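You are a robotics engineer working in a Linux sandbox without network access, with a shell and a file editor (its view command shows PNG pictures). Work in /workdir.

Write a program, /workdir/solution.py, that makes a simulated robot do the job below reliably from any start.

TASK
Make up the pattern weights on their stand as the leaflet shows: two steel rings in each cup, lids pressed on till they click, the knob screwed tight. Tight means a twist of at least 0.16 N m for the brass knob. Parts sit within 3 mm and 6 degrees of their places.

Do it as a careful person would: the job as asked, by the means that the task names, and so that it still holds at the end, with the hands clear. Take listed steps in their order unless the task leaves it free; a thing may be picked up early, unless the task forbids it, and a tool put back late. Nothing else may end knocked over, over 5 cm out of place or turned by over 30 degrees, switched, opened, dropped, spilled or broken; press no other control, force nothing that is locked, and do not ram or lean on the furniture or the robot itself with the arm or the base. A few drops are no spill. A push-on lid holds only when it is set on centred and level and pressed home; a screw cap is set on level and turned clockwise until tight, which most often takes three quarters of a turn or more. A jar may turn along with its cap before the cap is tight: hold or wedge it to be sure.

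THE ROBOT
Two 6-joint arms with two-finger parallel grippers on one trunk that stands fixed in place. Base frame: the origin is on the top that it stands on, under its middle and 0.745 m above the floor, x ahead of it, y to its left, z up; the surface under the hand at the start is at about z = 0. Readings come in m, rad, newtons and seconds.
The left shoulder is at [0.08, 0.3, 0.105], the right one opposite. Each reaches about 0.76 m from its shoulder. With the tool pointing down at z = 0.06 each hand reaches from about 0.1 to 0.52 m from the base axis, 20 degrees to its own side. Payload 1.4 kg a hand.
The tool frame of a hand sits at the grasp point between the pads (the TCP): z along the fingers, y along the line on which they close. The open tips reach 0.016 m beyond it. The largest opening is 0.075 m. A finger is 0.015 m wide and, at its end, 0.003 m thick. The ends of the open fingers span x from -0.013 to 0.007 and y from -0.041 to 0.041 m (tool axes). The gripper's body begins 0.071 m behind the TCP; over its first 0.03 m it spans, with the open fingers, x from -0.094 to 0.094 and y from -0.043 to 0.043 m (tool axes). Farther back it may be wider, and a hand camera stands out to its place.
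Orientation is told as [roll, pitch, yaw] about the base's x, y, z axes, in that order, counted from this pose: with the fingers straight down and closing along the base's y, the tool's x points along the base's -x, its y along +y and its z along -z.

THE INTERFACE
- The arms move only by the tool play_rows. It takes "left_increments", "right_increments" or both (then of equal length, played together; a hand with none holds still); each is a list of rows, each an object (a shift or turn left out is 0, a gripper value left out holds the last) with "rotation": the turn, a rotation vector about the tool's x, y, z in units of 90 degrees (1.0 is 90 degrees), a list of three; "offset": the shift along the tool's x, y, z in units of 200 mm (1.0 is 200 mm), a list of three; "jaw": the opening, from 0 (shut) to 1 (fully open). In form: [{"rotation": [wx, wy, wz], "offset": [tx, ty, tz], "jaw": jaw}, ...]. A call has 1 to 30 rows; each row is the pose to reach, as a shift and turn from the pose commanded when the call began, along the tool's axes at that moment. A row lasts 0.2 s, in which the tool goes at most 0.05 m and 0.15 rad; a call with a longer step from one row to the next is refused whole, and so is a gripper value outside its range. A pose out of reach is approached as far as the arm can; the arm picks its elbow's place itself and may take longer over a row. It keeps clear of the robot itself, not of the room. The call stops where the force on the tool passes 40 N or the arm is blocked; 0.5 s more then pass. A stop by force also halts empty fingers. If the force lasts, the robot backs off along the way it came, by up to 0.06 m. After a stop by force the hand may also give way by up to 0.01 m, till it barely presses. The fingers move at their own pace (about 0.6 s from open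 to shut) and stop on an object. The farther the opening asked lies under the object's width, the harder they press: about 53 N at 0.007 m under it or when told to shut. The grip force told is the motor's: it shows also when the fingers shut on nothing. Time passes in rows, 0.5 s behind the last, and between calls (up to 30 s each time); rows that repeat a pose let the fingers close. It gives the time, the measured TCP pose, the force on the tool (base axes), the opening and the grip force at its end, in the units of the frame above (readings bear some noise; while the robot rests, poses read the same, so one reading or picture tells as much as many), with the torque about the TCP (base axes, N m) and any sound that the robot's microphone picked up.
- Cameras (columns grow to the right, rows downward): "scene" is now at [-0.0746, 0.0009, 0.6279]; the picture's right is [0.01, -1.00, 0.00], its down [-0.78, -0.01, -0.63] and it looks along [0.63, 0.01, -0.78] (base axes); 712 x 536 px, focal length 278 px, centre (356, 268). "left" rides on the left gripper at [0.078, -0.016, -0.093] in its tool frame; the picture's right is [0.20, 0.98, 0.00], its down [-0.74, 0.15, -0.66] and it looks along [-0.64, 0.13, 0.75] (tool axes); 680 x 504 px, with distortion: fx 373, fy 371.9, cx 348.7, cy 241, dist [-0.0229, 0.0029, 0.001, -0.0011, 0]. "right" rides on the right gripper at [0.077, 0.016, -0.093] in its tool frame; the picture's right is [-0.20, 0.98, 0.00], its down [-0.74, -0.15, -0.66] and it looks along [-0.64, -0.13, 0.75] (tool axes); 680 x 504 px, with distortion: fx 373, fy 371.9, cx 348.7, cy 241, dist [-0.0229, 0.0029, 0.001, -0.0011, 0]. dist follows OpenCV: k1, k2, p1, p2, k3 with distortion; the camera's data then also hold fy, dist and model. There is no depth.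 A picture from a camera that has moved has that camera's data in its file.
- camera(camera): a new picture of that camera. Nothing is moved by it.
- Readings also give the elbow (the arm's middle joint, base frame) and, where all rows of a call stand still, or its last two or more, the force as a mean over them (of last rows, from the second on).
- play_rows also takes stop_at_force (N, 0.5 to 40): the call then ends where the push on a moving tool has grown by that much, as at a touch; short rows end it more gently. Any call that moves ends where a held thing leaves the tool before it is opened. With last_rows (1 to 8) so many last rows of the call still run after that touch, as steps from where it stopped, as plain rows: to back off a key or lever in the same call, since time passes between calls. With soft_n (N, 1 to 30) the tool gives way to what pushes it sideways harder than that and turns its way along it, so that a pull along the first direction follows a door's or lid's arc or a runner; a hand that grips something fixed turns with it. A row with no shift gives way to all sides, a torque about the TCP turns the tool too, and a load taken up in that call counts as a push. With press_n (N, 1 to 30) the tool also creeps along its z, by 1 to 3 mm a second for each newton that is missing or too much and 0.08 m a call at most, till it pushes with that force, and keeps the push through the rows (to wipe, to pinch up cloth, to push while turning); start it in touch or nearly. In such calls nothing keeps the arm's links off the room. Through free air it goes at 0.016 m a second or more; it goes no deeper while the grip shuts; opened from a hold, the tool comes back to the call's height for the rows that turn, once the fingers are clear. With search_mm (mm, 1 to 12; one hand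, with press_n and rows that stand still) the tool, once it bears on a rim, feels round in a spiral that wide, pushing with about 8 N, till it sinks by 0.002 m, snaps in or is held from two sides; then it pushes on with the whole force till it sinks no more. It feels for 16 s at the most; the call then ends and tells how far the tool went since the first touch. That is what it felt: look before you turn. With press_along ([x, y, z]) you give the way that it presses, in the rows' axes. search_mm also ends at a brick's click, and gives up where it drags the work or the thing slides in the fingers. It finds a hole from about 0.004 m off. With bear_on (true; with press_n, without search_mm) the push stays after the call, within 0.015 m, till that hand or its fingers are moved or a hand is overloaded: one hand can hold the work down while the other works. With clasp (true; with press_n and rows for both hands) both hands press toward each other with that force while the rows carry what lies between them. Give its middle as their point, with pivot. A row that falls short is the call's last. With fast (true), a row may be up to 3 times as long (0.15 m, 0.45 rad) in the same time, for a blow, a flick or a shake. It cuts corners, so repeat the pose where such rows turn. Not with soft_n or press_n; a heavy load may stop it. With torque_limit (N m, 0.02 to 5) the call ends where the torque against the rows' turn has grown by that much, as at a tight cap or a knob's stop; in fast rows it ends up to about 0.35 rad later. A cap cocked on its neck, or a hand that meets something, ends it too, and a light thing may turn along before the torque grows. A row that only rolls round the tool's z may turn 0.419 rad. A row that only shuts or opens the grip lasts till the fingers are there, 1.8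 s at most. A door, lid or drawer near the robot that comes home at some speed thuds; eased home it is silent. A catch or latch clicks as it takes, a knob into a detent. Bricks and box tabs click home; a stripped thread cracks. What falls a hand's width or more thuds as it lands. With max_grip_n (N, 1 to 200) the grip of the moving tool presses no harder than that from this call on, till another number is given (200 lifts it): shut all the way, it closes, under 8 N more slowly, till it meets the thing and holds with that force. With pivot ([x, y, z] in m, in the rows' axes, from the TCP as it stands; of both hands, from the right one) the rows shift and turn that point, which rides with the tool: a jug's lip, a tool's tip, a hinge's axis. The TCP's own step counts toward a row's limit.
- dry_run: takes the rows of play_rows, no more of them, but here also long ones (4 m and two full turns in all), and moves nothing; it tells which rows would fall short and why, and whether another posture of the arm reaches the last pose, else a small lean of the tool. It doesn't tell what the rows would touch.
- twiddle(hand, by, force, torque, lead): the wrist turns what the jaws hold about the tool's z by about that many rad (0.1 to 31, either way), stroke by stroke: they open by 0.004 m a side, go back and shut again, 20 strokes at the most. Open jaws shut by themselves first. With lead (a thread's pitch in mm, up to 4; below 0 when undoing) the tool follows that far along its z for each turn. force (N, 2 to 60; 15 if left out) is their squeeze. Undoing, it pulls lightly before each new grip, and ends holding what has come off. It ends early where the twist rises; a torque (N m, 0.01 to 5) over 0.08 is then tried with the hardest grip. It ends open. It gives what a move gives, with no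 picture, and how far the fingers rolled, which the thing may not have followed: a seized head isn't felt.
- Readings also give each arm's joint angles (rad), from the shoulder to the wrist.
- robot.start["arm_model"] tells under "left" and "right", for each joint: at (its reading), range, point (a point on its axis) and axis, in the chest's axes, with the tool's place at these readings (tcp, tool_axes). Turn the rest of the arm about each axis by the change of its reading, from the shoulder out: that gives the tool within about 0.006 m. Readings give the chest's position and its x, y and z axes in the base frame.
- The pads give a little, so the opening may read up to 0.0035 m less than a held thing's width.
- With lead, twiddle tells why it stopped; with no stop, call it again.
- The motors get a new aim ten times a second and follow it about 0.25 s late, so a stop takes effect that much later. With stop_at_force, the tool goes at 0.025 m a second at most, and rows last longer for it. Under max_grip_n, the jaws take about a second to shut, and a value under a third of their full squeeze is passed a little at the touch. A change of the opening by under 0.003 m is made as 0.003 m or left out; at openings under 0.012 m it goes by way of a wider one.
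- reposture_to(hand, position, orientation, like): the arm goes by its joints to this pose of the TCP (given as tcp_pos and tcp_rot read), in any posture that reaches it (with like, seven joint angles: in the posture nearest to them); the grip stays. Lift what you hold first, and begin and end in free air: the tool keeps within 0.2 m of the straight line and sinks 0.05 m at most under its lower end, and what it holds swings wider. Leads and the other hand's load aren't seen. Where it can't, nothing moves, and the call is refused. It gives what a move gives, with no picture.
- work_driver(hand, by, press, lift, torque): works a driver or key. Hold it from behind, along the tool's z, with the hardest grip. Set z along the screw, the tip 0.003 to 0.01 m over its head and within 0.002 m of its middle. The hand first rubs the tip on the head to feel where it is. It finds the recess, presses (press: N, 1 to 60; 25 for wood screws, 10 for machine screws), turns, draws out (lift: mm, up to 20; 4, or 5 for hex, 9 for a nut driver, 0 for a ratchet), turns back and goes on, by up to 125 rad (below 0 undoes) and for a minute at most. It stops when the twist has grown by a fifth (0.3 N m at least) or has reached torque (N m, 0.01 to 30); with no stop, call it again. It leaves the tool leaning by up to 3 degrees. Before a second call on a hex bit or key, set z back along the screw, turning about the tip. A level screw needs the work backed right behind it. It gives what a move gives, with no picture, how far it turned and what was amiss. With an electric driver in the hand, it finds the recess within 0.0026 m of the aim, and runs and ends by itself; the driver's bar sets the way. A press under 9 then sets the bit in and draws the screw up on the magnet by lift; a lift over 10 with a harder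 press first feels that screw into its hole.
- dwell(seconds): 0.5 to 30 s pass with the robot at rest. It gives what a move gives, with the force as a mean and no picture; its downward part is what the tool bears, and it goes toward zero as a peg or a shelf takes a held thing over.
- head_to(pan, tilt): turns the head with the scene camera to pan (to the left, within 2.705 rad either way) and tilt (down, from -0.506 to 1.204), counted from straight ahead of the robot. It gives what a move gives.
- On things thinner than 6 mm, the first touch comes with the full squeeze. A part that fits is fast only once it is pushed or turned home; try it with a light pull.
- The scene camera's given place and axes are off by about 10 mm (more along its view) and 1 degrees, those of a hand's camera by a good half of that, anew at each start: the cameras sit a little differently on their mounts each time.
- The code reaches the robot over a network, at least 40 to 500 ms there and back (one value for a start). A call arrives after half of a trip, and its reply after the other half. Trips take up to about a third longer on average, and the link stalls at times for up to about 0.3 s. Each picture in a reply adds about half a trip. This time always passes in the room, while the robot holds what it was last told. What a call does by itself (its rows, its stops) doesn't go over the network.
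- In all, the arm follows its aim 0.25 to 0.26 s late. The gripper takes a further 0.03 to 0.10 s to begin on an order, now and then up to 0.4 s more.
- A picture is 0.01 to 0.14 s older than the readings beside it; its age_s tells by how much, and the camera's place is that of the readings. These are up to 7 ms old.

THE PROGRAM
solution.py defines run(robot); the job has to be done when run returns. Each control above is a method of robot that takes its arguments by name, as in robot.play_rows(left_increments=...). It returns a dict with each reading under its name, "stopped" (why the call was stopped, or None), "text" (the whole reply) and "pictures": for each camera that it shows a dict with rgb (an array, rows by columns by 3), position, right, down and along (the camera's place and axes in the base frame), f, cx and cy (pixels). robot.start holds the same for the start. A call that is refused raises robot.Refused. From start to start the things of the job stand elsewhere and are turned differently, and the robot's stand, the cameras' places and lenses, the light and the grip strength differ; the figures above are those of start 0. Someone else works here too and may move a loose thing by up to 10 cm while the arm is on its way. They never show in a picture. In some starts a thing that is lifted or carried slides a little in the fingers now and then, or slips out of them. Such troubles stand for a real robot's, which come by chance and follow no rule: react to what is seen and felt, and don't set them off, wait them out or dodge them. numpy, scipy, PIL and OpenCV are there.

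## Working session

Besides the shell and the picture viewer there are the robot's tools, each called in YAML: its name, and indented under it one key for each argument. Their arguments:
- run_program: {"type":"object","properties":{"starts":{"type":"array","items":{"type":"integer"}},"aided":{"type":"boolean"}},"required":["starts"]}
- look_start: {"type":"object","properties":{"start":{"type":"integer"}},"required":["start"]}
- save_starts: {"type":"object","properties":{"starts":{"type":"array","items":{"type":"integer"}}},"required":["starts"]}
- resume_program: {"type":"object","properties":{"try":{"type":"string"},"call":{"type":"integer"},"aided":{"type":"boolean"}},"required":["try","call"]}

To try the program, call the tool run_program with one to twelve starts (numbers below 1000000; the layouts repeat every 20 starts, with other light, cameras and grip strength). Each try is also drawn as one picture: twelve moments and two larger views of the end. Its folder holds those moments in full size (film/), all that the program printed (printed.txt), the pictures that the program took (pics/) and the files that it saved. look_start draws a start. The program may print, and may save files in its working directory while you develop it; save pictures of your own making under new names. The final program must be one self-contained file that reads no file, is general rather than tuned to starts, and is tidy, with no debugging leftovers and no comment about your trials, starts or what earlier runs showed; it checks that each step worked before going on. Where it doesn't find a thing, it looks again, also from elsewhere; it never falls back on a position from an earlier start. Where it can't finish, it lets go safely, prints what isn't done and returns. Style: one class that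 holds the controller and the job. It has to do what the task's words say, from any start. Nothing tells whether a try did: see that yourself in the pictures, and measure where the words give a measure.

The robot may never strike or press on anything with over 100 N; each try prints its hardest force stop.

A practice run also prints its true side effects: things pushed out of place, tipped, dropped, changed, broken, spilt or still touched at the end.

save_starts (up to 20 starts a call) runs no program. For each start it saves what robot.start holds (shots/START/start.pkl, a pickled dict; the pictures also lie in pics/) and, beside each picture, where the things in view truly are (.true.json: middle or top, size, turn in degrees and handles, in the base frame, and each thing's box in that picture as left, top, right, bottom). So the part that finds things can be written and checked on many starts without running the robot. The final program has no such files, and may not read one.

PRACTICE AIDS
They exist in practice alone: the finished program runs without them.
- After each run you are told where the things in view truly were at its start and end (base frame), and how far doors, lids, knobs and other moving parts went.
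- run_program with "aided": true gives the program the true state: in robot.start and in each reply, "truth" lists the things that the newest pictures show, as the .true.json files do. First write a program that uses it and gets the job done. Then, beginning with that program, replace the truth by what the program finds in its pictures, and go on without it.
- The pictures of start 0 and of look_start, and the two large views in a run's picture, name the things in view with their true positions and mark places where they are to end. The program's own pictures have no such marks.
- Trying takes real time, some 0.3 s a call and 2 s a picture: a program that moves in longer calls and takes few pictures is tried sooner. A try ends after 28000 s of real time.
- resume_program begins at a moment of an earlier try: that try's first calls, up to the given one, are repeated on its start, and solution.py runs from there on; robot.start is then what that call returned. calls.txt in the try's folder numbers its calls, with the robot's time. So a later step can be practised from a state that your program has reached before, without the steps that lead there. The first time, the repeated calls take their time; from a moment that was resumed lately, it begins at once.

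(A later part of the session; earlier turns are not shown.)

View /workdir/runs/075_start211/film.png

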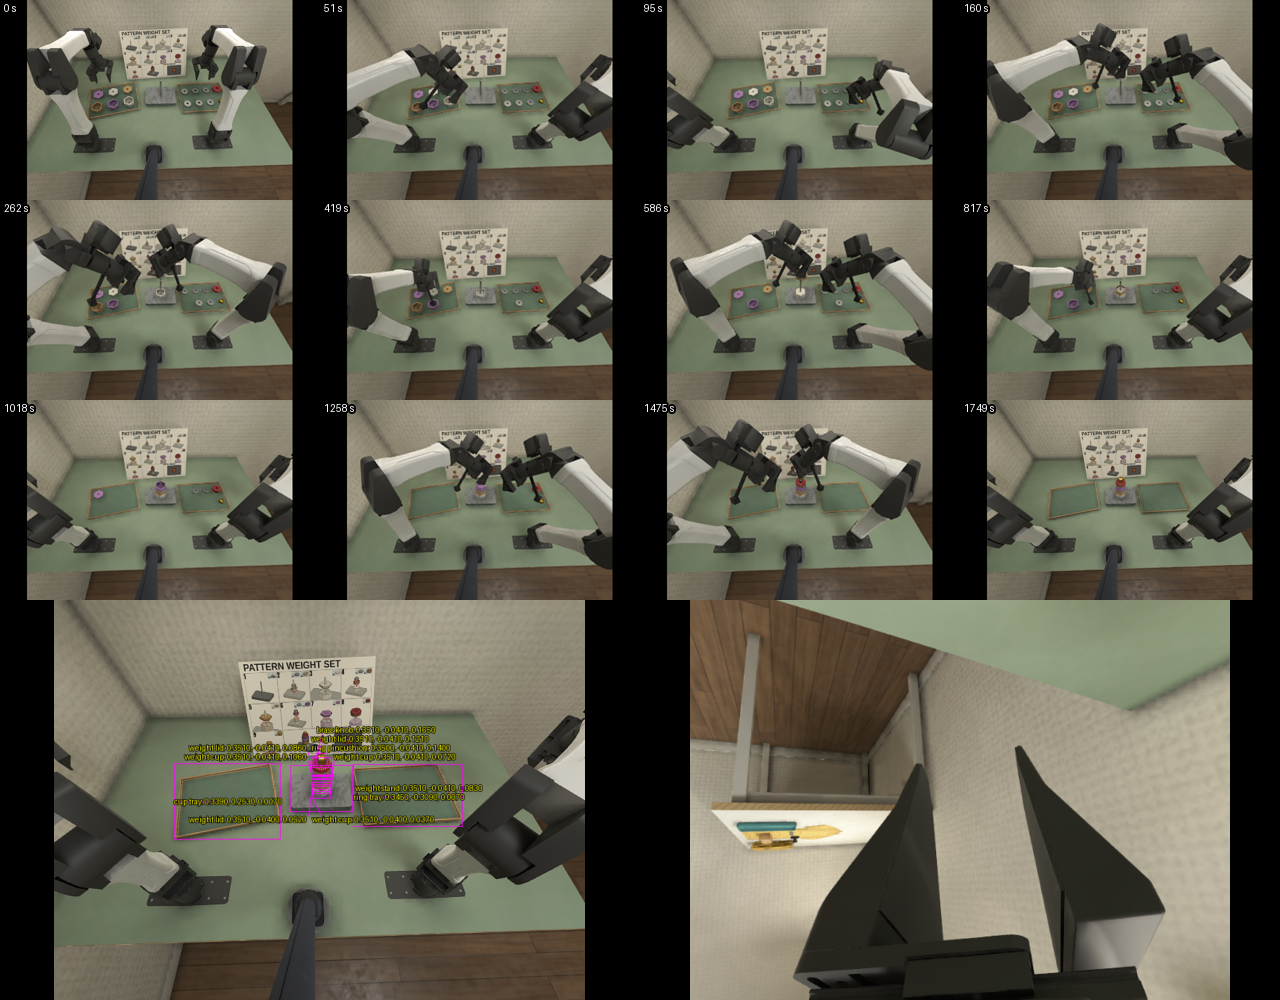

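View /workdir/my/u0.png

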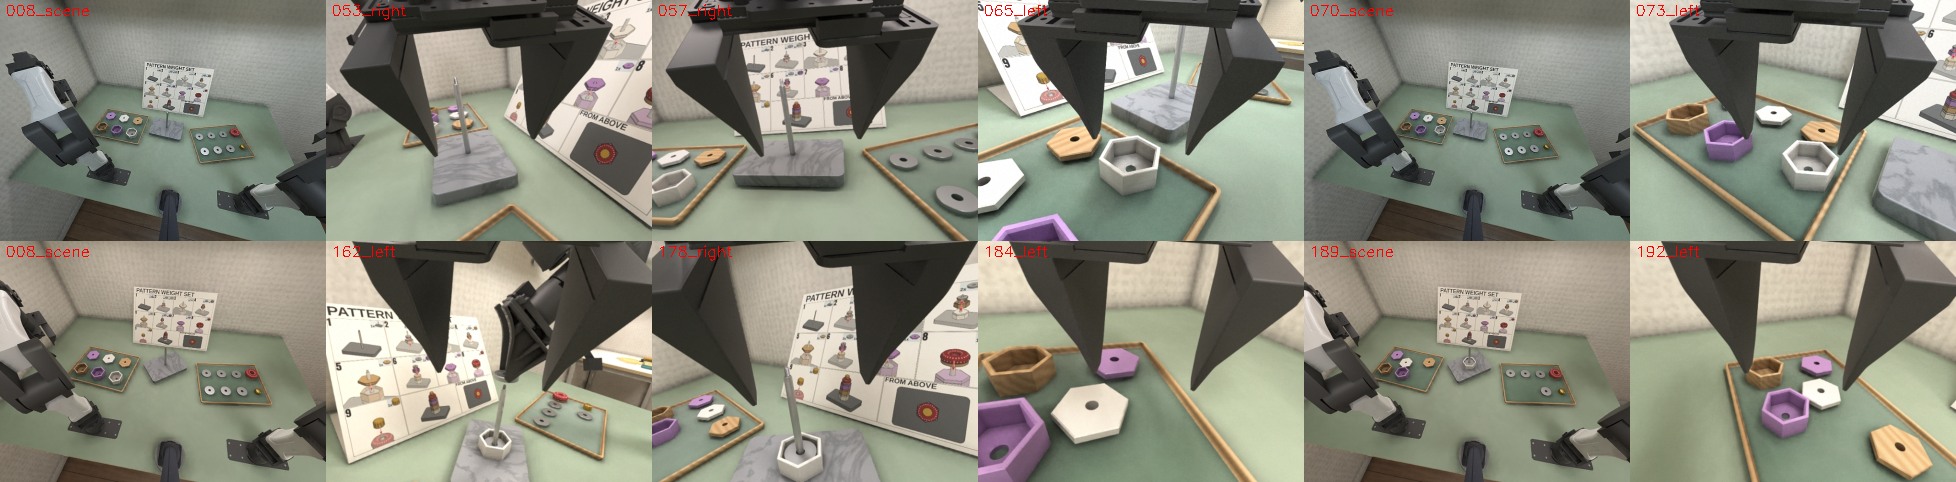

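```bash
cd /workdir && python3 - <<'E'
import glob,cv2,numpy as np
ims=[]
for d in sorted(glob.glob('runs/07[45]_start*')):
    f=sorted(glob.glob(d+'/film/*'))
    f=[x for x in f if x.endswith('.png') or x.endswith('.jpg')]
    im=cv2.imread(d+'/film.png')[400:600,960:1280]
    im=cv2.resize(im,None,fx=1.2,fy=1.2,interpolation=cv2.INTER_CUBIC)
    cv2.putText(im,d[-3:],(5,230),0,0.6,(0,255,255),2)
    ims.append(im)
print(f[-3:])
cv2.imwrite('my/ends.png',np.vstack([np.hstack(ims[i:i+5]) for i in range(0,20,5)]))
E
```

```text
['runs/075_start219/film/09_1088s.png', 'runs/075_start219/film/10_1345s.png', 'runs/075_start219/film/11_1562s.png']
```

View /workdir/my/ends.png

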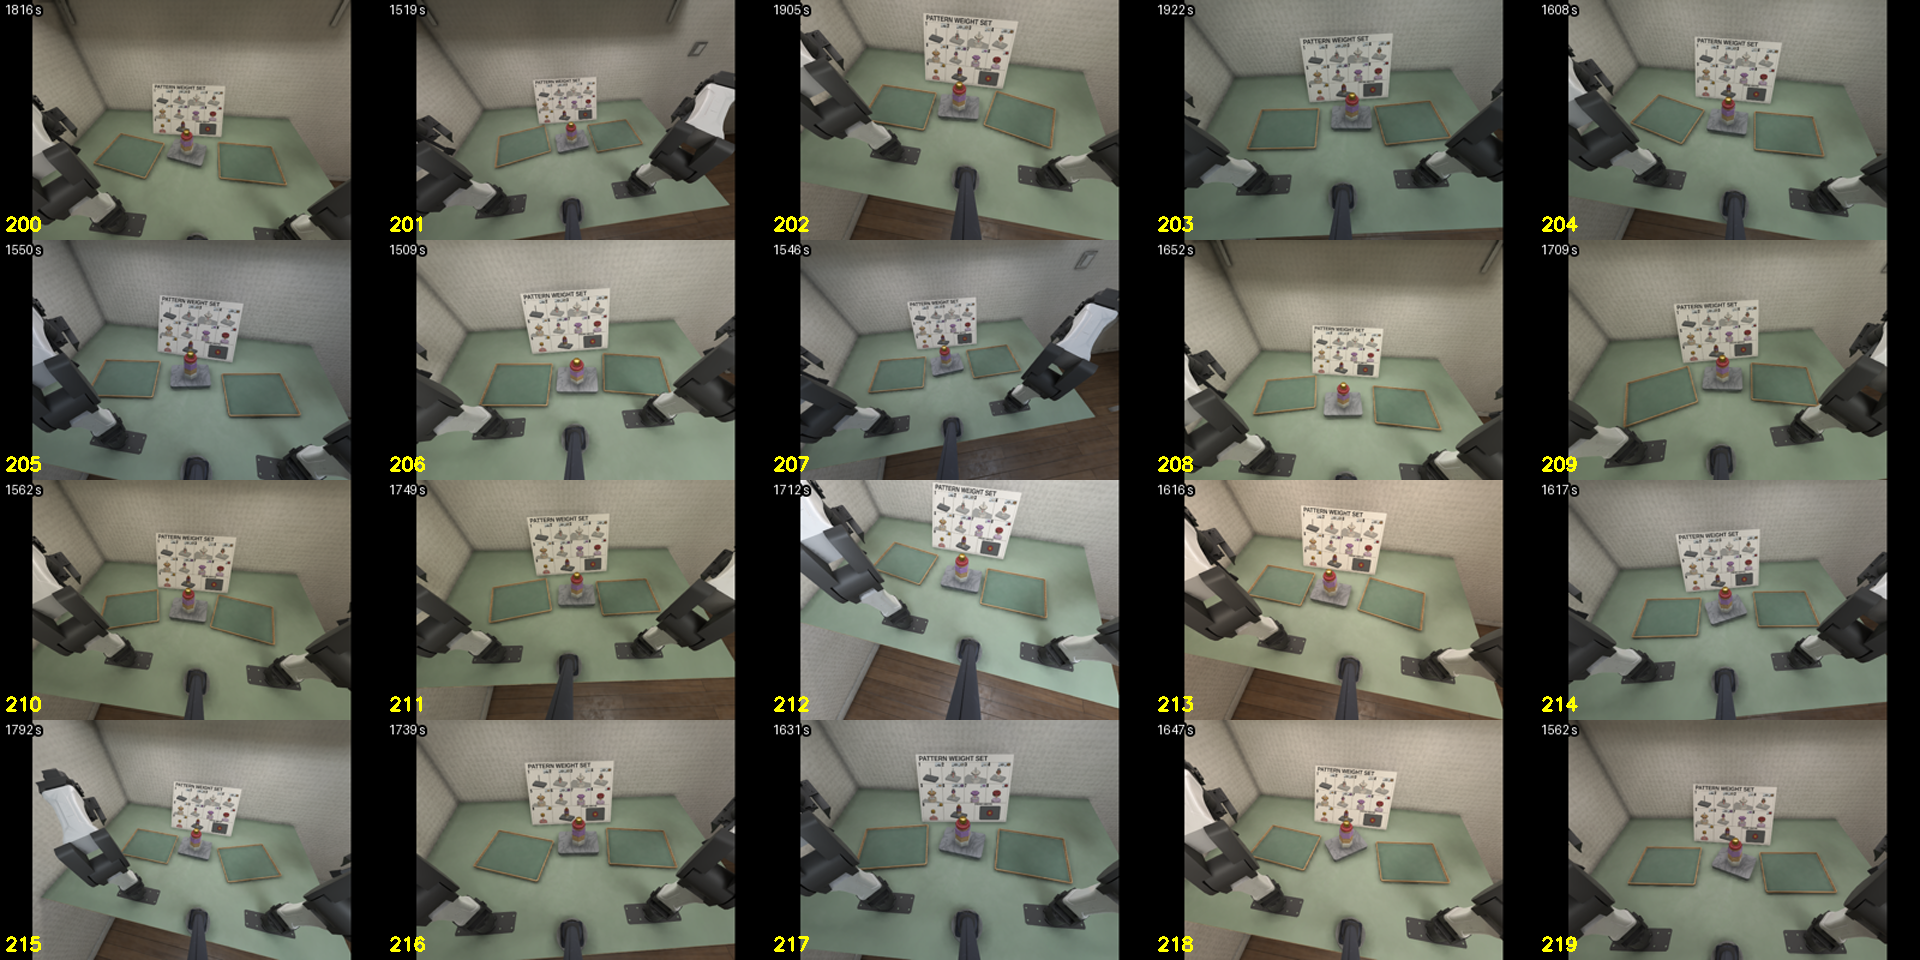

